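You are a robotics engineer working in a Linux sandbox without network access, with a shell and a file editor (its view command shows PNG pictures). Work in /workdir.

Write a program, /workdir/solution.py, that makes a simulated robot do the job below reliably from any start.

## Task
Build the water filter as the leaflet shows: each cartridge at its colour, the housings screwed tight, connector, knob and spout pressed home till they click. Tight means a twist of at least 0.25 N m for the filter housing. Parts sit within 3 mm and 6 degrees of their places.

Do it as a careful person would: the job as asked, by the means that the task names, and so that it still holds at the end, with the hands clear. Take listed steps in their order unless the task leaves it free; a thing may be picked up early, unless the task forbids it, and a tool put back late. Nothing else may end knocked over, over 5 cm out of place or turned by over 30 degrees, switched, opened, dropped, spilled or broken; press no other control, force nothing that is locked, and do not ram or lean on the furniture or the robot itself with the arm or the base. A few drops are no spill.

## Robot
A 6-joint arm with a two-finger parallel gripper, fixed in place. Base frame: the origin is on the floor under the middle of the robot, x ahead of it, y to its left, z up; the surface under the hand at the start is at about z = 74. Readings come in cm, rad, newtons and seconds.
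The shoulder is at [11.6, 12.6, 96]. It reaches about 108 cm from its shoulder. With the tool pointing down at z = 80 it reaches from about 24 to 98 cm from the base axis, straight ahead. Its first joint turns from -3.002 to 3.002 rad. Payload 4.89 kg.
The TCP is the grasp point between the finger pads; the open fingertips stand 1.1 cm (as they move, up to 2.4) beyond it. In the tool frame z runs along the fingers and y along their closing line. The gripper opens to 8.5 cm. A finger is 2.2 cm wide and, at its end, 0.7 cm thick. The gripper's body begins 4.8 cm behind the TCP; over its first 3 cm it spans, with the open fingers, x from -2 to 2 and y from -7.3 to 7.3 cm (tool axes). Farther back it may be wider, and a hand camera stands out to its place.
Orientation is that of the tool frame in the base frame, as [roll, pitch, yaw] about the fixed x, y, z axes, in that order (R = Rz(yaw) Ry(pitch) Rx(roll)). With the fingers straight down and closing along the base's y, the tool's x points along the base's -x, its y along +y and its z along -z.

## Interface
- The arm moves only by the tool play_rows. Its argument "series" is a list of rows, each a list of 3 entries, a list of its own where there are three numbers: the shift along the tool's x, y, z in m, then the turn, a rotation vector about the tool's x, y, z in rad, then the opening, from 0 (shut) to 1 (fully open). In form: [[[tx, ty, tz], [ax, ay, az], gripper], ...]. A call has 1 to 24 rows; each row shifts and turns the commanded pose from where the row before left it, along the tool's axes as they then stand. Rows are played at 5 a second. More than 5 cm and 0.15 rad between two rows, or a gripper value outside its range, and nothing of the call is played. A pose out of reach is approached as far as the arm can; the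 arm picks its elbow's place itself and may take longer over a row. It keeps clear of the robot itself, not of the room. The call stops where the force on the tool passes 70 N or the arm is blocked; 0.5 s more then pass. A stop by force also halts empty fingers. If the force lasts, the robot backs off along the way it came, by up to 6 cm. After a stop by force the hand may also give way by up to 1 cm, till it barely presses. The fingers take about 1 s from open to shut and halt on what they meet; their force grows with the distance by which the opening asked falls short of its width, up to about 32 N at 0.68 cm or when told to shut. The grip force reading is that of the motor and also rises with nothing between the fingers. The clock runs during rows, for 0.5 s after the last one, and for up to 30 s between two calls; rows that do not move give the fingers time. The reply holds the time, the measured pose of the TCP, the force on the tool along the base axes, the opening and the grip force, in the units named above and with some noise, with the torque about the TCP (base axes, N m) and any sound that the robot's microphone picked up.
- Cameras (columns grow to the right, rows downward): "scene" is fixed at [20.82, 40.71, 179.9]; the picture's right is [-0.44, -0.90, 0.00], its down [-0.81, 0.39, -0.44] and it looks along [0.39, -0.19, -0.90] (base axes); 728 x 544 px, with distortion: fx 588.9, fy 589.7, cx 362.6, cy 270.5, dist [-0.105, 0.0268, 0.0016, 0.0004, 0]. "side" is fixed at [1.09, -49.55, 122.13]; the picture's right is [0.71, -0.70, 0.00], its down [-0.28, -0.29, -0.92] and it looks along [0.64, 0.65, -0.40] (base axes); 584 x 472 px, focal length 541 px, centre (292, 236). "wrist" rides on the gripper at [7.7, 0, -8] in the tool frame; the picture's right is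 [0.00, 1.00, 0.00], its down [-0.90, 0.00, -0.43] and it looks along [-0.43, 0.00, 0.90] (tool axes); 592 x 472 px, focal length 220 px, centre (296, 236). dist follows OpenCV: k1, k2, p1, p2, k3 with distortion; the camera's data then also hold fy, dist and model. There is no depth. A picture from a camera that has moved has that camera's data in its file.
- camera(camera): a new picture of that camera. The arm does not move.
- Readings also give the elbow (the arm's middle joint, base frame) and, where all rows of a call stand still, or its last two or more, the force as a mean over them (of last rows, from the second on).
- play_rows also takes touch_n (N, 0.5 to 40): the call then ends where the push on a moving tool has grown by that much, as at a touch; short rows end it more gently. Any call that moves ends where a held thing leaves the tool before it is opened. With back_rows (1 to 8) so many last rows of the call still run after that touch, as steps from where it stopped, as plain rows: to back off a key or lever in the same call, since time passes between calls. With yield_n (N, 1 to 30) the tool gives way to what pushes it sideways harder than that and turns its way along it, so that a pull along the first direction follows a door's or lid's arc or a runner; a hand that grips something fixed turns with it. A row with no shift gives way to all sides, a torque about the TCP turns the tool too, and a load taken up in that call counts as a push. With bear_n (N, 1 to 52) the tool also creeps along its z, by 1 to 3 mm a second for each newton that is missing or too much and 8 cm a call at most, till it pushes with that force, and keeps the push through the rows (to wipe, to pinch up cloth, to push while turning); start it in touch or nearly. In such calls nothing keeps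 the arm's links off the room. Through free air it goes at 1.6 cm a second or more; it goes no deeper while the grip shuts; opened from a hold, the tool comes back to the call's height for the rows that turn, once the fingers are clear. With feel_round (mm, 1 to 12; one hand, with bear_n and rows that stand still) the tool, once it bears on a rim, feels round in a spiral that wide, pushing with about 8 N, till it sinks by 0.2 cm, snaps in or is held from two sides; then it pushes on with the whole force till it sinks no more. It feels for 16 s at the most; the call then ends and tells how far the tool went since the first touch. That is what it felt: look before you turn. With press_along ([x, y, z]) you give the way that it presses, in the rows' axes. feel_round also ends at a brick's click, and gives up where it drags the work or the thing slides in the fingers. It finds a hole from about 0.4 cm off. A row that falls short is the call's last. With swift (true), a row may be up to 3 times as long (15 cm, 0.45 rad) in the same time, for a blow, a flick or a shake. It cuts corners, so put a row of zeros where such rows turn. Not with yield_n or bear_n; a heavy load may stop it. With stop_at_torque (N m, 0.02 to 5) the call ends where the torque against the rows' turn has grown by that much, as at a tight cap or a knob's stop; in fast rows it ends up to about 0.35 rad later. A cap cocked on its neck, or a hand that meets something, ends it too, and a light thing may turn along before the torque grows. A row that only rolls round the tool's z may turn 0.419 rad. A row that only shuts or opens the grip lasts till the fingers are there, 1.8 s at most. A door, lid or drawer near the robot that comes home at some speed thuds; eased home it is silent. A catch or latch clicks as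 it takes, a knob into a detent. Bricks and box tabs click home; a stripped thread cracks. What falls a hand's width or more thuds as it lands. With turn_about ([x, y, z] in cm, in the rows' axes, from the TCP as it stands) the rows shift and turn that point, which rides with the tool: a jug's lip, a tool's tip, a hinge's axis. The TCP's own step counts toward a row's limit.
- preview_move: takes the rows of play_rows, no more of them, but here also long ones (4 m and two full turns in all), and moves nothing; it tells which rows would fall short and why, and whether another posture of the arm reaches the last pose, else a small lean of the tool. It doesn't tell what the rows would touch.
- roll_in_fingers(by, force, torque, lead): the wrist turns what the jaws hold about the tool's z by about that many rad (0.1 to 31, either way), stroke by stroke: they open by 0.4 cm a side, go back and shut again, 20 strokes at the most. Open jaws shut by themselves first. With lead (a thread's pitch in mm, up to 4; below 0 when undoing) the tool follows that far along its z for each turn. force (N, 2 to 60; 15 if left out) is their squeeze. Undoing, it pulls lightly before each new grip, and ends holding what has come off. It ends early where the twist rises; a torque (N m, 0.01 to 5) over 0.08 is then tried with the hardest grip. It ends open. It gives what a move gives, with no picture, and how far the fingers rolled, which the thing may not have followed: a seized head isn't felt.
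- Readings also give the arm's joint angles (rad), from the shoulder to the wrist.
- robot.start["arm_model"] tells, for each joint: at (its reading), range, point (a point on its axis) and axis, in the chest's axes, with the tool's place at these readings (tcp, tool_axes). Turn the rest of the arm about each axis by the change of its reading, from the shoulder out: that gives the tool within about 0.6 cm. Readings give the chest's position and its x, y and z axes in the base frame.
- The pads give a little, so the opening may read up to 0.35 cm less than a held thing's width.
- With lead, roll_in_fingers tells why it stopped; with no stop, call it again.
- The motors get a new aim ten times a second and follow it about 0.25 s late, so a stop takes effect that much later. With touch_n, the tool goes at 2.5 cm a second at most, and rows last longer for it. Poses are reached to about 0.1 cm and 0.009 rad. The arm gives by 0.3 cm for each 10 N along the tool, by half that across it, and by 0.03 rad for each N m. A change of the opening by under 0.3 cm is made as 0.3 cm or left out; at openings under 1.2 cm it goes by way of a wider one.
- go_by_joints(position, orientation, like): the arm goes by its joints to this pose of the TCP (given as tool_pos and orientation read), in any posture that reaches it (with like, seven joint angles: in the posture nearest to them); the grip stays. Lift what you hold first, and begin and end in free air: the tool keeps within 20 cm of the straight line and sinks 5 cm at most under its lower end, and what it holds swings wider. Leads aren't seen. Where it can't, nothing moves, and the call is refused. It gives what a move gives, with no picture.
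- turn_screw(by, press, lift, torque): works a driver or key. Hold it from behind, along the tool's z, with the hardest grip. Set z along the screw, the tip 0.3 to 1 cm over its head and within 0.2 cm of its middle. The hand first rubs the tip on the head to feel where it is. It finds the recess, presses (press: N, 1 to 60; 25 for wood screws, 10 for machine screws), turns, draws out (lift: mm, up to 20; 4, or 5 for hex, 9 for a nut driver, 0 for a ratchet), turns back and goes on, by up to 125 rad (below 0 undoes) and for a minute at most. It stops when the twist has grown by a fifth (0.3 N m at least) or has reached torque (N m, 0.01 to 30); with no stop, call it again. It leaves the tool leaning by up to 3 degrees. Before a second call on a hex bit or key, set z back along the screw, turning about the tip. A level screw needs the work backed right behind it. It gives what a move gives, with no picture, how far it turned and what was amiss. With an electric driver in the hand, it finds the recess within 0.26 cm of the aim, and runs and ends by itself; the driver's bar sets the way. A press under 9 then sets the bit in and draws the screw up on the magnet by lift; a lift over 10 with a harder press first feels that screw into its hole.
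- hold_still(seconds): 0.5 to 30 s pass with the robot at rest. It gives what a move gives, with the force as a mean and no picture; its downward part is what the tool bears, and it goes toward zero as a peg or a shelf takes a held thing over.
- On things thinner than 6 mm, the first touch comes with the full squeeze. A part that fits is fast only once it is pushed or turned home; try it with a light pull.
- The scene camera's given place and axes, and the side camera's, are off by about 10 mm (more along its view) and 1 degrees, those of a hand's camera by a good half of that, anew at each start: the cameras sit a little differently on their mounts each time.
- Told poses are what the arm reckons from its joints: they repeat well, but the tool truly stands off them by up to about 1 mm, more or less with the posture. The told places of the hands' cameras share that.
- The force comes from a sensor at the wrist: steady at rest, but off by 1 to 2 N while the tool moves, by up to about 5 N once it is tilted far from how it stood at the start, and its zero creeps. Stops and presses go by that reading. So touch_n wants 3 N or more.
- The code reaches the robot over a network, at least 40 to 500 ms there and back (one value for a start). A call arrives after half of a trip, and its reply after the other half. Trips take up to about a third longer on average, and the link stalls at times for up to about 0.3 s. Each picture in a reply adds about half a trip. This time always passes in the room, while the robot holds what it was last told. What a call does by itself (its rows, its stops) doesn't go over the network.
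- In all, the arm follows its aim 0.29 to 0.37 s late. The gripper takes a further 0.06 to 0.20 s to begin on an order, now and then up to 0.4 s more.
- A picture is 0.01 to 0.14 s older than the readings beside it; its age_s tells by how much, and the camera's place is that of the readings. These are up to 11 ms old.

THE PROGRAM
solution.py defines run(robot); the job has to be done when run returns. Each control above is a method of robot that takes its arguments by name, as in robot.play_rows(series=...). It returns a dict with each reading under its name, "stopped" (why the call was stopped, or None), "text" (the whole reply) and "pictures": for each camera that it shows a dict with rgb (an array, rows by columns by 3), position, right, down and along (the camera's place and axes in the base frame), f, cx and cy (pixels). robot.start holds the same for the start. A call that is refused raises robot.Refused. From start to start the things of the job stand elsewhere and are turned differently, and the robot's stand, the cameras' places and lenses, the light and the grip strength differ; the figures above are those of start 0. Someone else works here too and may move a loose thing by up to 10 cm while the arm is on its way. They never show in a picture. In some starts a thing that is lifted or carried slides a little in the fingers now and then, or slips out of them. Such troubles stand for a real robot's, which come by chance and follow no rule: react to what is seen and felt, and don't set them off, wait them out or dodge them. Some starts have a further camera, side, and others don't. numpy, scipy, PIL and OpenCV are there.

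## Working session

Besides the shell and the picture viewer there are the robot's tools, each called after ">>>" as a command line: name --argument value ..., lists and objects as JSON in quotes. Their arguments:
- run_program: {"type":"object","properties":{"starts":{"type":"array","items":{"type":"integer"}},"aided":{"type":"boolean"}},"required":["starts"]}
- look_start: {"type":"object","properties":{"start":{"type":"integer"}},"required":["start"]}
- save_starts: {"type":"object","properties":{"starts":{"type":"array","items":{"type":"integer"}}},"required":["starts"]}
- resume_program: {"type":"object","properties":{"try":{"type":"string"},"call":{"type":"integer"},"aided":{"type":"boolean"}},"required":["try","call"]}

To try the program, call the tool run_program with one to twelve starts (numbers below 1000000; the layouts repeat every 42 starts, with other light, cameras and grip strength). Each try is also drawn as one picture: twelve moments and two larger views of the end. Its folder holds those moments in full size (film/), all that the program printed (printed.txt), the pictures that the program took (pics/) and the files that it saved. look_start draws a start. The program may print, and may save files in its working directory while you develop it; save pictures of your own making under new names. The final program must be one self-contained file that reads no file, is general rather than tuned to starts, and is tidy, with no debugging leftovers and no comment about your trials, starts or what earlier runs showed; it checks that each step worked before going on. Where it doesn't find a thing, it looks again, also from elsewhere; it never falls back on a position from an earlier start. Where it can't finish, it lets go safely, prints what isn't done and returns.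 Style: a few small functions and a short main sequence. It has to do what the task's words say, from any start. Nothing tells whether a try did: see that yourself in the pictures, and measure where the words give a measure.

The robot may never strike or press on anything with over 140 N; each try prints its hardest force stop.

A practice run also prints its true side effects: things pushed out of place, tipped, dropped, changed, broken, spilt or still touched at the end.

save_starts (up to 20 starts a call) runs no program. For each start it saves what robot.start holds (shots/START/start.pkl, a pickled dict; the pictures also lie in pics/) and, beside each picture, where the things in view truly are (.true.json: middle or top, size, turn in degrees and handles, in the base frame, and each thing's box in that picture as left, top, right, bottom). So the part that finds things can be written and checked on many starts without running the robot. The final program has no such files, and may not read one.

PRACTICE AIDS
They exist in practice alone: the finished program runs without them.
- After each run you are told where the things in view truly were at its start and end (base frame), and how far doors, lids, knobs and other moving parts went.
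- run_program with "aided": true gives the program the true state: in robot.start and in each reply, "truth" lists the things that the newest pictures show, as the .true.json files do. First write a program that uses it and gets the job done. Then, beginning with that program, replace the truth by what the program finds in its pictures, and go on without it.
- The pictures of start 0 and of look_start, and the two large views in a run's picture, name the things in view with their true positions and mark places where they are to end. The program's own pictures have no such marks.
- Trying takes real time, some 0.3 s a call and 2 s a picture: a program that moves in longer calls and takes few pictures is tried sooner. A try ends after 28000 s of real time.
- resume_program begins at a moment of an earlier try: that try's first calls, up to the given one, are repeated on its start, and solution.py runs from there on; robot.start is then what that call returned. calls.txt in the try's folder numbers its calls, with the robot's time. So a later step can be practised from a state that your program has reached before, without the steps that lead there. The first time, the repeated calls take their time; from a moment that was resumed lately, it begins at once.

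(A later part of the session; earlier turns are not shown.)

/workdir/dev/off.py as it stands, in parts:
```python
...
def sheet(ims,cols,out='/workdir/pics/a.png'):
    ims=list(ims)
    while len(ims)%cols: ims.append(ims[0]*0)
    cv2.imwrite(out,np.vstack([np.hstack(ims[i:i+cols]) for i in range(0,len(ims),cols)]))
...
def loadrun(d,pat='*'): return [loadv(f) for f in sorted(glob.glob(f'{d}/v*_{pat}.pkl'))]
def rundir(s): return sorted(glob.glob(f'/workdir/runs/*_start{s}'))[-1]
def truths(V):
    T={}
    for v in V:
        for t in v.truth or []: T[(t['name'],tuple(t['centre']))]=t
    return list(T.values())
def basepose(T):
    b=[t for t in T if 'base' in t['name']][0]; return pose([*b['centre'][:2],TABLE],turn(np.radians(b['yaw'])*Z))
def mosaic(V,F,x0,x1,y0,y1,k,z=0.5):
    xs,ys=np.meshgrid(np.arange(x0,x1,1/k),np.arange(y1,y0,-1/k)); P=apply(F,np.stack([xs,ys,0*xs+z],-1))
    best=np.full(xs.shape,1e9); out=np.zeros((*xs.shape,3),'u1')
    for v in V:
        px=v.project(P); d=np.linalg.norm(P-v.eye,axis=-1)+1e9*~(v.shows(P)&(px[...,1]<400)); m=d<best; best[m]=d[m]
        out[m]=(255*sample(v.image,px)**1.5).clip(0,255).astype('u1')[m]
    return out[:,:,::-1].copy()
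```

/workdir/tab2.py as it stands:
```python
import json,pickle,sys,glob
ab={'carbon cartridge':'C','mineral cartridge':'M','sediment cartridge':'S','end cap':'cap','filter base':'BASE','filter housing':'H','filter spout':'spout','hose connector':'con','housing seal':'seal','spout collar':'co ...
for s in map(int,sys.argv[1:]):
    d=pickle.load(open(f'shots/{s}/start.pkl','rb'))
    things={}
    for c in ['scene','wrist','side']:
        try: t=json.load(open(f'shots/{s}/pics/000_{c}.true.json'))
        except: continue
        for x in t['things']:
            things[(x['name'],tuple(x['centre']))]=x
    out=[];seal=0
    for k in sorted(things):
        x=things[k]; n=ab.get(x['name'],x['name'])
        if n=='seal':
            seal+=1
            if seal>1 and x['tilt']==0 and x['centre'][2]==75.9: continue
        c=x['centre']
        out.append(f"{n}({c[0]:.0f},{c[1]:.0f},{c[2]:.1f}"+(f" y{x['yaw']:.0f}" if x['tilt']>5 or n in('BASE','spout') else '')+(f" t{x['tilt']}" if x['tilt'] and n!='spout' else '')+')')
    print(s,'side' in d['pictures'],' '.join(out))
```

View /workdir/pics/a.png

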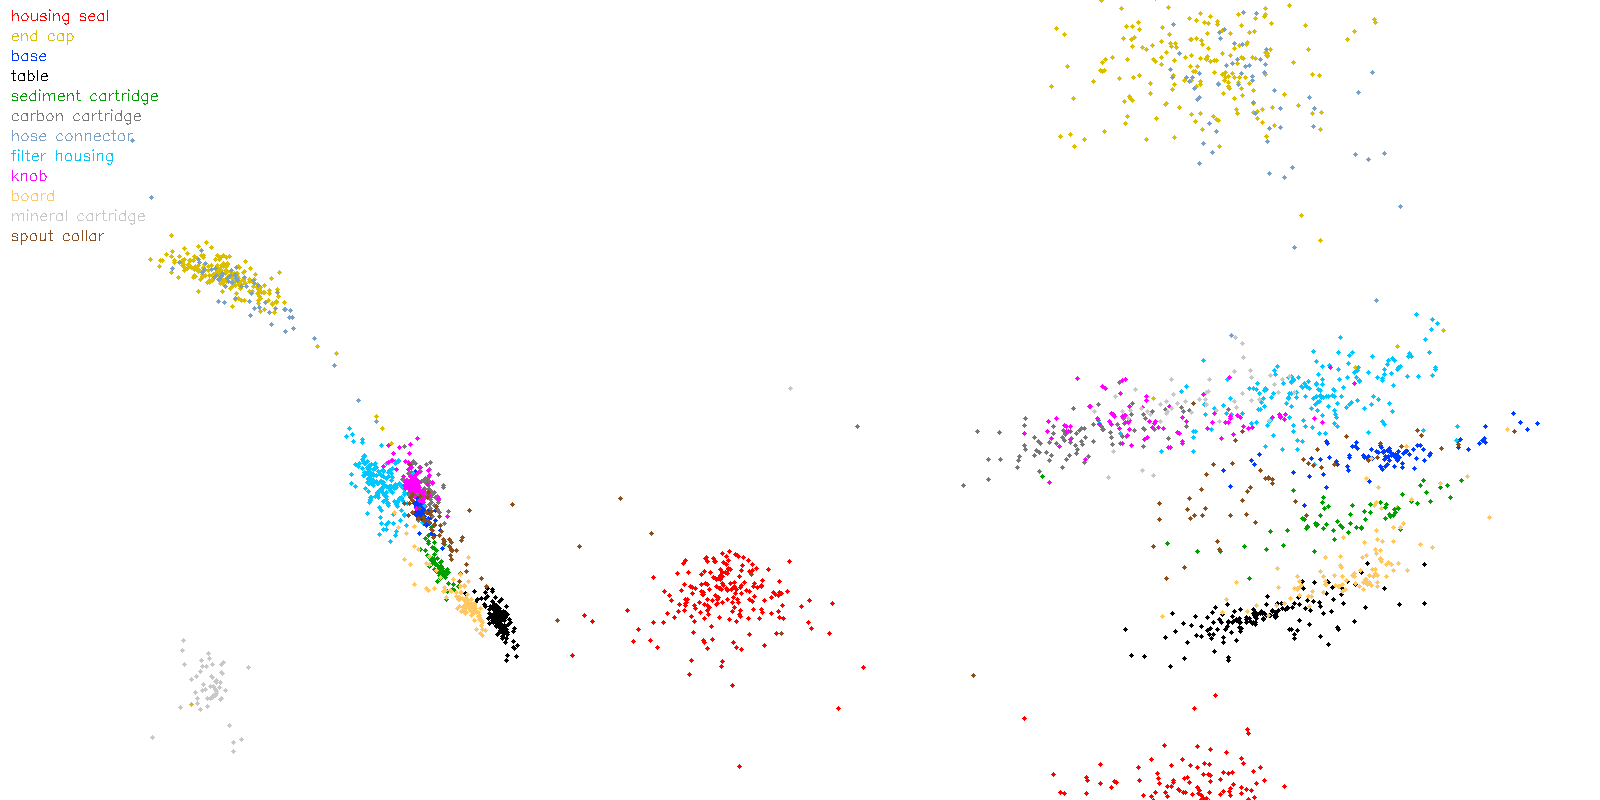

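```bash
cd /workdir && ls && ls dev dev/src runs
```

```text
dev
last.sh
pics
runs
sheet.py
shots
solution.py
start0
tab.py
tab2.py
util.py
vs.py
dev:
ba.py
basefit.py
cal0.npy
cal23.npy
cal31.npy
e1.py
e2.py
e3.py
e4.py
edge.py
exp_common.py
lib0.py
m1.py
m2.py
m3.py
m4.py
m5.py
m6.py
m7.py
mk.sh
off.py
old
src

dev/src:
10_geometry.py
20_arm.py
30_vision.py

runs:
002_start1
005_start0
006_start0
006_start23
006_start31
007_start31
008_start31
009_start31
010_start12
010_start31
011_start126
011_start127
011_start128
011_start129
011_start130
011_start131
011_start132
011_start133
011_start134
011_start135
011_start136
011_start137
```

```bash
cd /workdir && cat dev/src/10_geometry.py dev/src/20_arm.py
```

```text
"""Builds the water filter: seals, cartridges, caps, housings, knob, connector, collar, spout.

Lengths are in cm, angles in rad and forces in N. A pose is a 4 x 4 matrix in the robot's base frame.
"""
import cv2
import numpy as np
from scipy import ndimage
from scipy.spatial.transform import Rotation

X, Y, Z = np.eye(3)
TABLE = 74.0
BOARD = 1.0


class Setback(Exception):
    """A step went wrong in a way that another attempt may mend."""


# ---------------------------------------------------------------- geometry

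def unit(v):
    return v / (np.linalg.norm(v, axis=-1, keepdims=True) + 1e-12)


def turn(vector):
    return Rotation.from_rotvec(vector).as_matrix()


def turn_vector(rotation):
    return Rotation.from_matrix(rotation).as_rotvec()


def heading(angle):
    return np.array([np.cos(angle), np.sin(angle), 0.0])


def bearing(v):
    return np.arctan2(v[1], v[0])


def angle_between(a, b):
    return np.arccos(np.clip(unit(a) @ unit(b), -1, 1))


def pose(place=(0, 0, 0), rotation=np.eye(3)):
    matrix = np.eye(4)
    matrix[:3, :3], matrix[:3, 3] = rotation, place
    return matrix


def inverse(frame):
    return pose(-frame[:3, 3] @ frame[:3, :3], frame[:3, :3].T)


def apply(frame, points):
    return np.asarray(points) @ frame[:3, :3].T + frame[:3, 3]


def shifted(frame, shift):
    return pose(frame[:3, 3] + shift, frame[:3, :3])


def swing(a, b):
    """The smallest rotation that takes direction a to direction b."""
    normal = np.cross(a, b)
    if np.linalg.norm(normal) < 1e-6:
        normal = np.cross(a, [0.6, 0.8, 0.01])
    return turn(unit(normal) * angle_between(a, b))


def along(place, axis):
    return pose(place, swing(Z, axis))


def between(a, b, share):
    rotation = a[:3, :3] @ turn(share * turn_vector(a[:3, :3].T @ b[:3, :3]))
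    return pose(a[:3, 3] + share * (b[:3, 3] - a[:3, 3]), rotation)


def hand_down(yaw, lean=0.0):
    """Tool axes with the fingers down, the camera facing the bearing yaw and the fingers leaning that way."""
    return turn(yaw * Z) @ turn(-lean * Y) @ np.diag([-1.0, 1.0, -1.0])
# ---------------------------------------------------------------- the arm

FULL_OPENING = 8.5
SHOULDER = np.array([6.0, 0.0, 96.0])
REACH = 80.8
ROLL_LIMIT = 2.95


def tip_depth(opening):
    """How far the fingertips stand beyond the TCP."""
    return np.sqrt(5.75 ** 2 - (opening / 2 - 0.57) ** 2) - 3.3


def wrist_joints(place, pointing):
    """The middles of the three wrist joints, from the forearm out, for a TCP and the way that the fingers point."""
    last = place - 24.2 * pointing
    span = last - SHOULDER
    side = heading(bearing(span) - np.arcsin(13.4 / max(np.hypot(*span[:2]), 14)) + np.pi / 2)
    middle = last - 10 * unit(np.cross(pointing, side))
    return np.array([middle - 13.4 * side, middle, last])


def roll_of(goal):
    """The last joint's angle at a tool pose."""
    _, middle, last = wrist_joints(goal[:3, 3], goal[:3, 2])
    return np.arctan2((last - middle) @ goal[:3, 1], (middle - last) @ goal[:3, 0])


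def rolled(place, pointing, roll):
    """The tool pose with the last joint at a given angle."""
    _, middle, last = wrist_joints(place, pointing)
    x = turn(roll * pointing) @ unit(middle - last)
    return pose(place, np.array([x, np.cross(pointing, x), pointing]).T)


def overreach(goal):
    return np.linalg.norm(wrist_joints(goal[:3, 3], goal[:3, 2])[0] - SHOULDER) - REACH


def reachable(goal):
    return overreach(goal) < 0 and abs(roll_of(goal)) < ROLL_LIMIT and np.hypot(*goal[:2, 3]) > 26


def drawn_in(goal):
    """The pose, drawn level toward the robot as far as the arm's reach asks."""
    while overreach(goal) > 0 and np.hypot(*goal[:2, 3]) > 40:
        goal = shifted(goal, -heading(bearing(goal[:3, 3] - SHOULDER)))
    return goal


def line(start, goal, step=4.7, swivel=0.135):
    """Poses along a straight move, on which the last joint turns evenly and so never passes its ends."""
    rolls = roll_of(start), roll_of(goal)
    tilt = turn_vector(swing(start[:3, 2], goal[:3, 2]))
    count = int(np.linalg.norm(goal[:3, 3] - start[:3, 3]) / step) + 1
    while True:
        poses = [start] + [rolled(start[:3, 3] + share * (goal[:3, 3] - start[:3, 3]), turn(share * tilt) @ start[:3, 2],
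                                  rolls[0] + share * (rolls[1] - rolls[0])) for share in np.arange(1, count + 1) / count]
        widest = max(np.linalg.norm(turn_vector(a[:3, :3].T @ b[:3, :3])) for a, b in zip(poses, poses[1:]))
        if widest <= swivel:
            return poses[1:]
        count = max(count + 1, int(count * widest / swivel))


class Arm:
    """Plays poses as rows, and keeps the commanded pose and the latest readings."""

    def __init__(self, robot):
        self.robot = robot
        self.asked = FULL_OPENING
        self.read(robot.start)
        self.aim = self.pose

    def read(self, reply):
        self.reply = reply
        self.pose = pose(reply["tool_pos"], Rotation.from_euler("xyz", reply["orientation"]).as_matrix())
        self.opening = reply["opening"]

    def play(self, poses, **options):
        """Plays one row for each pose. Returns why it stopped, or None."""
        for first in range(0, len(poses), 24):
            rows = []
            for goal in poses[first:first + 24]:
                change = inverse(self.aim) @ goal
                rows.append([(change[:3, 3] / 100).tolist(), turn_vector(change[:3, :3]).tolist(), float(self.asked / FULL_OPENING)])
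                self.aim = goal
            self.read(self.robot.play_rows(series=rows, **options))
            if self.reply["stopped"] or "bear_n" in options or np.linalg.norm(self.pose[:3, 3] - self.aim[:3, 3]) > 1.5:
                self.aim = self.pose
            if self.reply["stopped"]:
                return self.reply["stopped"]
        return None

    def move(self, *goals):
        """Goes through free air, with a short rest at each corner."""
        poses = [self.aim]
        for goal in goals:
            poses += line(poses[-1], goal) + [goal]
        stop = self.play(poses[1:])
        if stop:
            raise Setback(f"a move was stopped: {stop}")

    def feel(self, goal, force, step=0.5):
        """Goes slowly toward a pose. Returns whether something met the hand on the way."""
        return bool(self.play(line(self.aim, goal, step) + [goal], touch_n=force))

    def grip(self, opening):
        self.asked = min(opening, FULL_OPENING)
        self.play([self.aim])
```

```bash
cd /workdir && cat dev/src/30_vision.py dev/exp_common.py dev/mk.sh dev/e4.py dev/off.py
```

```text
# ---------------------------------------------------------------- pictures and outline fitting

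def gripper_links(opening):
    """The gripper's links on the +y side as (y0, z0, y1, z1, radius, half width in x), in the tool frame."""
    y, tip = opening / 2, tip_depth(opening)
    swung = np.arcsin((y - 0.57) / 5.75)
    knuckle = (3.06 + 3.18 * np.cos(0.57 - swung), -8.35 + 3.18 * np.sin(0.57 - swung))
    return [(y + 0.37, tip - 0.37, y + 0.37, tip - 3.75, 0.37, 1.1),
            (y + 0.7, tip - 2.6, y + 2.55, tip - 5.1, 0.55, 1.4),
            (y + 2.55, tip - 5.1, *knuckle, 0.6, 1.4),
            (*knuckle, 3.06, -8.35, 0.6, 1.4),
            (y + 0.75, tip - 4.45, 1.32, -7.75, 0.6, 1.95)]


def link_corners(opening):
    for y0, z0, y1, z1, radius, width in gripper_links(opening):
        way = unit(np.array([0, y1 - y0, z1 - z0])) * radius
        across = np.cross(X, way)
        ends = [np.array([0, y0, z0]) - way, np.array([0, y1, z1]) + way]
        corners = np.array([end + a * across + b * width * X for end in ends for a in (1, -1) for b in (1, -1)])
        yield corners
        yield corners * [1, -1, 1]


def camera_pose(picture):
    axes = np.array([picture["right"], picture["down"], picture["along"]]).T
    return pose(picture["position"], Rotation.from_matrix(axes).as_matrix())


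class View:
    """A picture with its camera. For the hand's camera, the tool pose, the mount and the opening are given."""

    def __init__(self, picture, tool=None, mount=None, opening=0.0):
        self.focal = np.array([picture["f"], picture.get("fy", picture["f"])])
        self.centre = np.array([picture["cx"], picture["cy"]]) - 0.5
        self.rgb = np.ascontiguousarray(picture["rgb"])
        if "dist" in picture:
            matrix = np.array([[self.focal[0], 0, self.centre[0]], [0, self.focal[1], self.centre[1]], [0, 0, 1]])
            self.rgb = cv2.undistort(self.rgb, matrix, np.array(picture["dist"], float))
        self.image = cv2.GaussianBlur(np.sqrt(self.rgb.astype(np.float32) / 255), (0, 0), 0.6)
        self.tool, self.opening = tool, opening
        self.place(camera_pose(picture) if tool is None else tool @ mount)

    def place(self, camera):
        self.pose, self.eye = camera, camera[:3, 3]
        self.free = np.ones(self.rgb.shape[:2], np.uint8)
        if self.tool is not None:
            for corners in link_corners(self.opening):
                hull = cv2.convexHull(self.project(apply(self.tool, corners)).clip(-3000, 3000).astype(np.int32))
                cv2.fillConvexPoly(self.free, hull, 0)
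            self.free = cv2.erode(self.free, np.ones((7, 7), np.uint8))

    def project(self, points):
        local = (points - self.eye) @ self.pose[:3, :3]
        return local[..., :2] / np.maximum(local[..., 2:], 0.3) * self.focal + self.centre

    def shows(self, points):
        """Which points lie in the picture and not behind the fingers."""
        pixels, size = self.project(points), np.array(self.rgb.shape[1::-1])
        inside = ((pixels > 3) & (pixels < size - 4)).all(-1)
        column, row = np.moveaxis(pixels.clip(0, size - 1).astype(int), -1, 0)
        clear = self.free[row, column] > 0
        if self.tool is not None:
            clear |= np.abs(apply(inverse(self.tool), points)[..., 1]) < self.opening / 2 - 0.1
        return inside & clear


def sample(image, pixels, method=cv2.INTER_LINEAR):
    """The image's values at an array of pixels of any shape."""
    flat = pixels.reshape(-1, 2).astype(np.float32)
    count = len(flat)
    flat = np.resize(flat, (count // 1024 + 1, 1024, 2)) if count else np.zeros((1, 1, 2), np.float32)
    values = cv2.remap(image, flat, None, method, borderMode=cv2.BORDER_REPLICATE)
    return values.reshape(-1, *image.shape[2:])[:count].reshape(*pixels.shape[:-1], *image.shape[2:])


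def circle(centre, radius, count):
    """Points of a level circle and their outward directions."""
    angles = (np.arange(count) + 0.5) * 2 * np.pi / count
    outward = np.c_[np.cos(angles), np.sin(angles), np.zeros(count)]
    return np.asarray(centre) + radius * outward, outward


def find_edges(view, points, tangents, outward, polarity, reach):
    """For each outline point: the normal in the picture, the offset along it to the best edge, and its strength."""
    pixels = view.project(points)
    way = unit(view.project(points + 0.01 * tangents) - pixels)
    normal = way[:, ::-1] * [1, -1]
    normal *= np.where(((view.project(points + 0.01 * outward) - pixels) * normal).sum(1) < 0, -1, 1)[:, None]
    steps = np.arange(-reach - 0.75, reach + 0.76, 0.25)
    lines = pixels[:, None] + steps[:, None] * normal[:, None]
    colours = sum(sample(view.image, lines + k * way[:, None], cv2.INTER_CUBIC) for k in (-1, 0, 1)) / 3
    slope, steps = colours[:, 4:] - colours[:, :-4], steps[2:-2]
    strength = np.linalg.norm(slope, axis=2) * (slope.sum(2) * polarity[:, None] >= 0)
    peaks = (strength[:, 1:-1] >= strength[:, :-2]) & (strength[:, 1:-1] > strength[:, 2:])
    merit = peaks * np.sqrt(strength[:, 1:-1]) * np.exp(-0.7 * (steps[1:-1] / reach) ** 2)
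    best, index = merit.argmax(1) + 1, np.arange(len(points))
    before, peak, after = (strength[index, best + k] for k in (-1, 0, 1))
    offset = steps[best] + np.clip(0.125 * (before - after) / (before - 2 * peak + after - 1e-9), -0.25, 0.25)
    return normal, offset, peak * (merit.max(1) > 0)


def edge_equations(shape, frame, view, reach):
    """Offsets to the outline's edges in pixels, their weights, and their slopes for moves of thing and camera."""
    points, tangents, outward, polarity = shape.outline(apply(inverse(frame), view.eye))
    seen = view.shows(apply(frame, points))
    points, rotation = apply(frame, points[seen]), frame[:3, :3]
    normal, offset, strength = find_edges(view, points, tangents[seen] @ rotation.T, outward[seen] @ rotation.T, polarity[seen], reach)
    local = apply(inverse(view.pose), points)
    slope = normal * view.focal / local[:, 2:]
    slope = np.c_[slope, -(slope * local[:, :2]).sum(1) / local[:, 2]]
    moved = slope @ view.pose[:3, :3].T
    slopes = np.c_[moved, np.cross(points - frame[:3, 3], moved), -slope, -np.cross(local, slope)]
    return offset, np.clip((strength - 0.008) / 0.04, 0, 1), slopes


def fit(shape, frame, views, slack, reaches=(5, 4, 3, 2, 1.5, 1.5), mount=None):
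    """Moves a shape until its outline lies on the pictures' edges.

    slack tells how far it may shift and turn about the base axes, as six standard deviations or as a covariance.
    With a mount, the hand camera's place is fitted too. Returns the pose, the share of the outline that lies on
    edges, and the mount.
    """
    stiffness = np.diag(np.r_[np.zeros(6), [1.0] * 3, [2500.0] * 3] * (1 if mount is not None else 1e12))
    stiffness[:6, :6] = np.linalg.inv(slack if np.ndim(slack) == 2 else np.diag(np.square(slack)))
    total, match = np.zeros(12), 0.0
    for reach in reaches:
        offset, weight, slopes = map(np.concatenate, zip(*(edge_equations(shape, frame, view, reach) for view in views)))
        if len(offset) < 12:
            return frame, 0.0, mount
        change = np.zeros(12)
        for scale in np.array([1, 0.5, 0.3, 0.3]) * reach:
            trust = 0.5 * weight / (1 + ((offset - slopes @ change) / scale) ** 2) ** 2
            change = np.linalg.solve(slopes.T @ (slopes * trust[:, None]) + stiffness, slopes.T @ (trust * offset) - stiffness @ total)
        total += change
        match = np.mean(weight * (np.abs(offset - slopes @ change) < 0.9))
        frame = pose(frame[:3, 3] + change[:3], turn(change[3:6]) @ frame[:3, :3])
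        if mount is not None:
            mount = mount @ pose(change[6:9], turn(change[9:]))
            for view in views:
                view.place(view.tool @ mount)
    return frame, match, mount


# ---------------------------------------------------------------- the shapes

DECK = 2.8
NECKS = [np.array([x, 0.0, DECK]) for x in (-11.2, -2.7, 5.8)]
PORT = np.array([-16.65, 0.0, 4.0])
SOCKET = np.array([12.0, 1.6, 5.0])
STEM = np.array([16.0, -1.8, 4.2])
NECK_HEIGHT = 1.6


class Rims:
    """The base's round rims, as (centre, radius, number of points, whether it is brighter outside)."""

    def __init__(self, rims):
        points, outward = (np.vstack(v) for v in zip(*(circle(*rim[:3]) for rim in rims)))
        self.edges = points, np.cross(Z, outward), outward, np.concatenate([[rim[3]] * rim[2] for rim in rims])

    def outline(self, eye):
        return self.edges


NECK_RIMS = [(neck + NECK_HEIGHT * Z, 2.02, 48, 1) for neck in NECKS]
SMALL_RIMS = [(PORT, 0.5, 14, 1), (PORT, 0.9, 20, 0), (SOCKET, 0.6, 20, 1)]


class Lathe:
    """A round part: cylinders (bottom, top, radius) stacked along z, and bores (z, radius) in its end faces."""

    def __init__(self, pieces, bores=(), spacing=0.25):
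        self.pieces, self.spacing = np.array(pieces, float), spacing
        self.bottom, self.top, self.radius = self.pieces[:, 0].min(), self.pieces[:, 1].max(), self.pieces[:, 2].max()
        rims = [(z, r) for bottom, top, r in pieces for z in (bottom, top)
                if not any(low <= z <= high and wider > r for low, high, wider in pieces)]
        rings = [circle(z * Z, r, int(2 * np.pi * r / spacing) + 4) for z, r in rims + list(bores)]
        self.rim_points, self.rim_outward = (np.vstack(v) for v in zip(*rings))
        self.heights = np.concatenate([np.arange(bottom + spacing / 2, top, spacing) for bottom, top, _ in pieces])
        self.radii = np.concatenate([[r] * len(np.arange(bottom + spacing / 2, top, spacing)) for bottom, top, r in pieces])

    def hides(self, points, eye, margin=-0.02):
        """Which points the part covers as seen from the eye, all in the part's frame."""
        ray = eye - points
        a = (ray[:, :2] ** 2).sum(1)[:, None] + 1e-9
        b = (ray[:, :2] * points[:, :2]).sum(1)[:, None] / a
        square = b ** 2 - ((points[:, :2] ** 2).sum(1)[:, None] - (self.pieces[:, 2] + margin) ** 2) / a
        root = np.sqrt(np.maximum(square, 0))
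        low, high = ((self.pieces[:, k] + sign * margin - points[:, 2:]) / (ray[:, 2:] + 1e-9) for k, sign in ((0, -1), (1, 1)))
        enter = np.maximum(np.maximum(-b - root, np.minimum(low, high)), 0)
        leave = np.minimum(np.minimum(-b + root, np.maximum(low, high)), 1)
        return (enter < leave).any(1)

    def outline(self, eye):
        graze = np.arccos(np.minimum(self.radii / (np.hypot(*eye[:2]) + 1e-9), 1))
        angles = bearing(eye) + np.r_[graze, -graze]
        sides = np.c_[np.cos(angles), np.sin(angles), 0 * angles]
        points = np.vstack([self.rim_points, sides * np.tile(self.radii, 2)[:, None] + np.outer(np.tile(self.heights, 2), Z)])
        tangents = np.vstack([np.cross(Z, self.rim_outward), np.tile(Z, (len(sides), 1))])
        seen = ~self.hides(points, eye)
        return points[seen], tangents[seen], np.vstack([self.rim_outward, sides])[seen], np.zeros(seen.sum())


class Tube:
    """A bent tube, given by points on its middle line."""

    def __init__(self, line, radius):
        self.line, self.radius, self.tangents = line, radius, unit(np.gradient(line, axis=0))

    def outline(self, eye):
        across = np.cross(self.tangents, unit(eye - self.line))
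        seen = np.tile(np.linalg.norm(across, axis=1) > 0.35, 2)
        outward = np.vstack([unit(across), -unit(across)])
        points = np.tile(self.line, (2, 1)) + self.radius * outward
        return points[seen], np.tile(self.tangents, (2, 1))[seen], outward[seen], np.zeros(seen.sum())

import pickle
np.set_printoptions(suppress=True)
LOG=open('log.txt','w')
def log(*a):
    print(*[np.round(x,2) if isinstance(x,(np.ndarray,float)) else x for x in a],file=LOG,flush=True)
class Exp:
    def __init__(s,robot):
        s.robot=robot; s.arm=Arm(robot); s.things=robot.start.get('truth'); s.n=0; s.mount=inverse(s.arm.pose)@camera_pose(robot.start['pictures']['wrist'])
        t=s.true('base')[0]; s.base=pose([*t['centre'][:2],TABLE],turn(np.radians(t['yaw'])*Z)); s.yaw=np.radians(t['yaw']+90); s.saved=[]
    def snap(s,tag=''):
        r=s.robot.camera(camera='wrist'); v=View(r['pictures']['wrist'],s.arm.pose,s.mount,s.arm.opening); s.n+=1
        p=dict(r['pictures']['wrist']); p['rgb']=cv2.imencode('.png',p['rgb'])[1]
        d=dict(pic=p,mount=s.mount,tool=s.arm.pose,aim=s.arm.aim,opening=s.arm.opening,truth=r.get('truth'),tag=tag,new=1,q=s.arm.reply['joint angles']); f=f'v{s.n:03d}_{tag}.pkl'
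        s.saved.append((d,f)); pickle.dump(d,open(f,'wb'))
        return v
    def look(s,target,R,dist,tag=''):
        s.arm.move(drawn_in(pose(target-R@apply(s.mount,dist*Z),R))); return s.snap(tag)
    def true(s,name,near=None):
        L=[t for t in s.arm.reply.get('truth',[]) if name in t['name']] or [t for t in s.things if name in t['name']]
        if near is not None: L.sort(key=lambda t:np.linalg.norm(np.array(t['centre'])-near))
        return L
    def at(s,name,near=None): return np.array(s.true(name,near)[0]['centre'])
    def say(s,tag,name=None):
        r=s.arm.reply; extra=[l[:60] for l in r['text'].split('\n') if not l.startswith(('t:','tool_pos','orient','contact','wrist_t','opening','gripper_f','joint','elbow','chest','mean f'))]
        t=''
        if name:
            L=[t for t in r.get('truth',[]) if name in t['name']]; L.sort(key=lambda t:np.linalg.norm(np.array(t['centre'])[:2]-s.arm.pose[:2,3]))
            if L: t=(np.round(apply(inverse(s.base),np.array(L[0]['centre'])),2).tolist(),L[0]['yaw'],L[0]['tilt'])
        log(tag,r['t'],apply(inverse(s.base),s.arm.pose[:3,3]),'F',*r['contact_force'],'T',*r['wrist_torque'],'w',r['opening'],r['gripper_force'],t,*extra)
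    def calibrate(s,more=[]):
        base=s.base; s.arm.move(shifted(s.arm.aim,[0,0,max(0,104-s.arm.pose[2,3])]))
        c=apply(base,[-2,0,4]); V=[]
        for yaw,lean,d in [(0,-.3,33),(-1.57,-.3,25),(0,0.25,25),(1.57,-.3,25)]:
            V.append(s.look(c,hand_down(s.yaw+yaw,lean),d,'cal'))
        sl=[1,1,.15,.003,.003,.05]; shape=Rims(NECK_RIMS); m0=s.mount
        f,m,s.mount=fit(shape,base,V,sl,(12,12,9,7,5,4,3),s.mount)
        s.base,m,s.mount=fit(Rims(NECK_RIMS+SMALL_RIMS),f,V,sl,(3,2,1.5,1.5),s.mount)
        log('cal',m,(inverse(m0)@s.mount)[:3,3],'off',s.base[:3,3]-base[:3,3])
        for d,f in s.saved: d['mount']=s.mount; pickle.dump(d,open(f,'wb'))
    def over(s,p,yaw=None,z=95,lean=0,R=None):
        a=s.arm; R=hand_down(s.yaw if yaw is None else yaw,lean) if R is None else R; up=shifted(a.aim,Z*max(0,z-a.pose[2,3]))
        a.move(drawn_in(up),drawn_in(pose([p[0],p[1],max(z,up[2,3])],R)),pose(p,R))
#!/bin/bash
cd /workdir; cat dev/src/[1234]*.py dev/exp_common.py $1 > solution.py; python3 -c "import ast;ast.parse(open('solution.py').read())"
def run(robot):
    j=Exp(robot); a=j.arm
    p=dict(robot.start['pictures']); pickle.dump(dict(robot.start,pictures={k:dict(v,rgb=cv2.imencode('.png',v['rgb'])[1]) for k,v in p.items()}),open('start.pkl','wb'))
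    j.calibrate()
    for y,lean,xs in ((-10,-.3,(0,-21,-42)),(12,0,(-42,-21,0,20,38)),(-10,-.3,(38,20))):
        for x in xs:
            a.move(drawn_in(pose(apply(j.base,[x,y,24]),hand_down(j.yaw,lean)))); j.snap('survey')
            log(roll_of(a.pose),a.reply['joint angles'][-1],(a.pose-a.aim)[:3,3])
    for x,y,yaw in ((26,-4,-1.2),(-30,0,1.2)):
        a.move(drawn_in(pose(apply(j.base,[x,y,24]),hand_down(j.yaw+yaw,0.1)))); j.snap('extra')
import sys,glob,pickle,os
sys.path.insert(0,'/workdir')
for f in sorted(glob.glob('/workdir/dev/src/[1-6]*.py')): exec(open(f).read())
np.set_printoptions(suppress=True,precision=3,linewidth=170)
def loadv(f):
    d=pickle.load(open(f,'rb')); p=dict(d['pic']); p['rgb']=cv2.imdecode(p['rgb'],1)
    v=View(p,d['tool'],d['mount'] if 'new' in d else inverse(d['tool'])@camera_pose(p)@d['mount'],d['opening']); v.truth=d.get('truth'); v.off=d.get('off'); v.name=f; v.d=d; return v
def loadr(run,*ns): return [loadv(glob.glob(f'/workdir/runs/{run}/v{n:03d}_*.pkl')[0]) for n in ns]
def tru(v,name,near=None):
    L=[t for t in v.truth if name in t['name']]
    if near is not None: L.sort(key=lambda t:np.linalg.norm(np.array(t['centre'])-near))
    return L
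def onz(v,px,z):
    d=v.pose[:3,:3]@np.r_[(np.array(px)-v.centre)/v.focal,1]; return v.eye+d*(z-v.eye[2])/d[2]
def tri(vs,pxs):
    A=np.zeros((3,3));b=np.zeros(3)
    for v,px in zip(vs,pxs):
        d=unit(v.pose[:3,:3]@np.r_[(np.array(px)-v.centre)/v.focal,1]); M=np.eye(3)-np.outer(d,d); A+=M; b+=M@v.eye
    return np.linalg.solve(A,b)
def crop(v,items,size=400,pad=12,dots=True,gamma=.7):
    P=[apply(f,s.outline(apply(inverse(f),v.eye))[0]) for s,f in items]; P=np.vstack(P); px=v.project(P)
    c=(px.max(0)+px.min(0))/2; h=(px.max(0)-px.min(0)).max()/2+pad; k=size/(2*h)
    M=np.array([[k,0,size/2-k*c[0]],[0,k,size/2-k*c[1]]])
    im=cv2.warpAffine((255*(v.rgb/255.)**gamma).astype('u1'),M,(size,size),flags=cv2.INTER_CUBIC)[:,:,::-1].copy()
    if dots:
        for p,ok in zip(px,v.shows(P)):
            if ok: cv2.circle(im,tuple(np.round((M@np.r_[p,1])*16).astype(int).tolist()),14,(0,255,255),-1,cv2.LINE_AA,4)
    return im
def sheet(ims,cols,out='/workdir/pics/a.png'):
    ims=list(ims)
    while len(ims)%cols: ims.append(ims[0]*0)
    cv2.imwrite(out,np.vstack([np.hstack(ims[i:i+cols]) for i in range(0,len(ims),cols)]))
def dimfit(make,p0,sd,cases,slack,reaches=(4,3,2,2,1.5,1.5,1.2)):
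    """cases: list of [frame, views]; alternates pose and dimensions jointly by finite differences"""
    p=np.array(p0,float); sd=np.array(sd,float); f0=[c[0].copy() for c in cases]; tot=np.zeros(len(p)+6*len(cases))
    S=np.diag(1/np.square(np.r_[sd,np.concatenate([c[2] if len(c)>2 else slack for c in cases])]))
    from scipy.spatial import cKDTree
    for reach in reaches:
        sh=make(p); shs=[make(p+0.01*e) for e in np.eye(len(p))]; O=[];W=[];J=[]
        for ci,c in enumerate(cases):
            f=c[0]
            for v in c[1]:
                eye=apply(inverse(f),v.eye); P,T,Ou,pol=sh.outline(eye); seen=v.shows(apply(f,P))
                if seen.sum()<5: continue
                o,w,sl=edge_equations(sh,f,v,reach); P=P[seen]; mv=sl[:,:3]@f[:3,:3]
                j=np.zeros((len(o),len(tot))); j[:,len(p)+6*ci:len(p)+6*ci+6]=sl[:,:6]
                for k,s2 in enumerate(shs):
                    P2,T2=s2.outline(eye)[:2]; d,ix=cKDTree(np.c_[P2,T2]).query(np.c_[P,T[seen]]); D=P2[ix]-P; D-=T2[ix]*(D*T2[ix]).sum(1)[:,None]
                    j[:,k]=np.where(np.linalg.norm(D,axis=1)<0.025,(D*mv).sum(1)/0.01,0)
                O.append(o);W.append(w);J.append(j)
        O,W,J=map(np.concatenate,(O,W,J)); ch=np.zeros(len(tot))
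        for sc in np.array([1,.5,.3,.3])*reach:
            t=.5*W/(1+((O-J@ch)/sc)**2)**2; H=J.T@(J*t[:,None])+S; ch=np.linalg.solve(H,J.T@(t*O)-S@tot)
        tot+=ch; p=p+ch[:len(p)]
        for ci,c in enumerate(cases):
            d=ch[len(p)+6*ci:][:6]; c[0]=pose(c[0][:3,3]+d[:3],turn(d[3:])@c[0][:3,:3])
    print('dims',p,'sd',np.sqrt(np.diag(np.linalg.inv(H)))[:len(p)],'match',round(np.mean(W*(abs(O-J@ch)<.9)),2))
    return p
def loadrun(d,pat='*'): return [loadv(f) for f in sorted(glob.glob(f'{d}/v*_{pat}.pkl'))]
def rundir(s): return sorted(glob.glob(f'/workdir/runs/*_start{s}'))[-1]
def truths(V):
    T={}
    for v in V:
        for t in v.truth or []: T[(t['name'],tuple(t['centre']))]=t
    return list(T.values())
def basepose(T):
    b=[t for t in T if 'base' in t['name']][0]; return pose([*b['centre'][:2],TABLE],turn(np.radians(b['yaw'])*Z))
def mosaic(V,F,x0,x1,y0,y1,k,z=0.5):
    xs,ys=np.meshgrid(np.arange(x0,x1,1/k),np.arange(y1,y0,-1/k)); P=apply(F,np.stack([xs,ys,0*xs+z],-1))
    best=np.full(xs.shape,1e9); out=np.zeros((*xs.shape,3),'u1')
    for v in V:
        px=v.project(P); d=np.linalg.norm(P-v.eye,axis=-1)+1e9*~(v.shows(P)&(px[...,1]<400)); m=d<best; best[m]=d[m]
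        out[m]=(255*sample(v.image,px)**1.5).clip(0,255).astype('u1')[m]
    return out[:,:,::-1].copy()
```

```bash
cd /workdir && cat > dev/m8.py <<'E'
from off import *
ims=[]
for s in (126,127,130,133):
    V=loadrun(rundir(s)); T=truths(V); B=basepose(T)
    ims.append(mosaic([v for v in V if 'survey' in v.name],B,-66,56,-36,38,6.4))
sheet(ims,2)
E
cd dev && python3 m8.py; cd ..; python3 tab2.py 0 1; cat dev/m7.py
```

```text
0 True C(68,34,75.8 y93 t90) cap(61,44,75.6) cap(61,52,75.6) cap(70,55,75.6) BASE(57,20,76.6 y-83) H(69,-22,79.9) H(69,-14,79.9) H(69,-7,79.9) spout(56,-22,82.9 y-90) con(45,-4,74.9 y-83 t90) seal(53,44,75.9) M(62,67,75.9 y-176 t90) S(76,48,78.2) col(47,-13,74.6)
1 True C(71,40,75.8 y-6 t90) cap(40,37,74.6) cap(52,24,74.6) cap(66,58,75.6) BASE(64,25,76.6 y-89) H(74,-2,79.9) H(74,-12,77.7 y89 t91) H(86,-20,76.7 y72 t91) spout(61,-18,82.9 y-90) con(53,-5,74.9 y171 t90) seal(58,51,75.9) M(77,64,79.2) S(74,58,79.2) col(62,2,75.4 y100 t32)
from off import *
import collections
def tint(v):
    L=np.log(v.image**2+0.02); c=np.dstack([L[...,0]-L[...,1],L[...,2]-L[...,1],L.mean(2)])
    top=c[:260:3,::3].reshape(-1,3); d=top[:,0]-top[:,1]; w=top[(d>np.percentile(d,35))]
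    return c,np.median(w,0)
S=collections.defaultdict(list); refs=[]
for s in range(126,138):
    V=loadrun(rundir(s)); T=truths(V); B=basepose(T)
    sp=[t for t in T if 'filter spout' in t['name']][0]['centre']
    pts=[(t['name'],np.array(t['centre'])+([0,2.55,0] if 'seal' in t['name'] else [0,1.3,.4] if 'collar' in t['name'] else 0)) for t in T if 'base' not in t['name'] and 'filter spout' not in t['name']]
    pts+=[('knob',np.array(sp)+[3.7,13.1,-6.9]),('board',np.array(sp)+[-2,8,-7.9]),('board',np.array([t for t in T if 'seal' in t['name']][0]['centre'])+[4.2,-3,-.9]),('base',apply(B,[1.5,3,2.8]))]
    pts+=[('table',apply(B,[x,-22,0])) for x in (-45,-5,38)]
    rr=[]
    for v in V:
        c,ref=tint(v); rr.append(ref)
        for n,p in pts:
            px=v.project(p)
            if v.shows(p[None])[0] and px[1]<400 and np.linalg.norm(p-v.eye)<45: S[n].append(np.r_[sample(c,px[None])[0],ref,s])
    print(s,np.median(rr,0),np.std(rr,0))
im=np.full((800,1600,3),255,'u1'); cols=[(0,0,255),(0,190,220),(255,60,0),(0,0,0),(0,160,0),(120,120,120),(200,160,120),(255,200,0),(255,0,255),(100,200,255),(200,200,200),(30,80,140)]
for (n,a),col in zip(S.items(),cols):
    a=np.array(a); d=a[:,:3]-a[:,3:6]; print(n.ljust(20),len(a),*[np.percentile(d[:,k],[15,50,85]).round(2) for k in range(3)])
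    cv2.putText(im,n,(10,20+20*cols.index(col)),0,.5,col)
    for p in d:
        cv2.circle(im,(int(500+p[0]*400),int(620-p[1]*450)),2,col,-1); cv2.circle(im,(int(1250+p[2]*220),int(620-(p[1]-p[0])*380)),2,col,-1)
cv2.imwrite('/workdir/pics/a.png',im)
```

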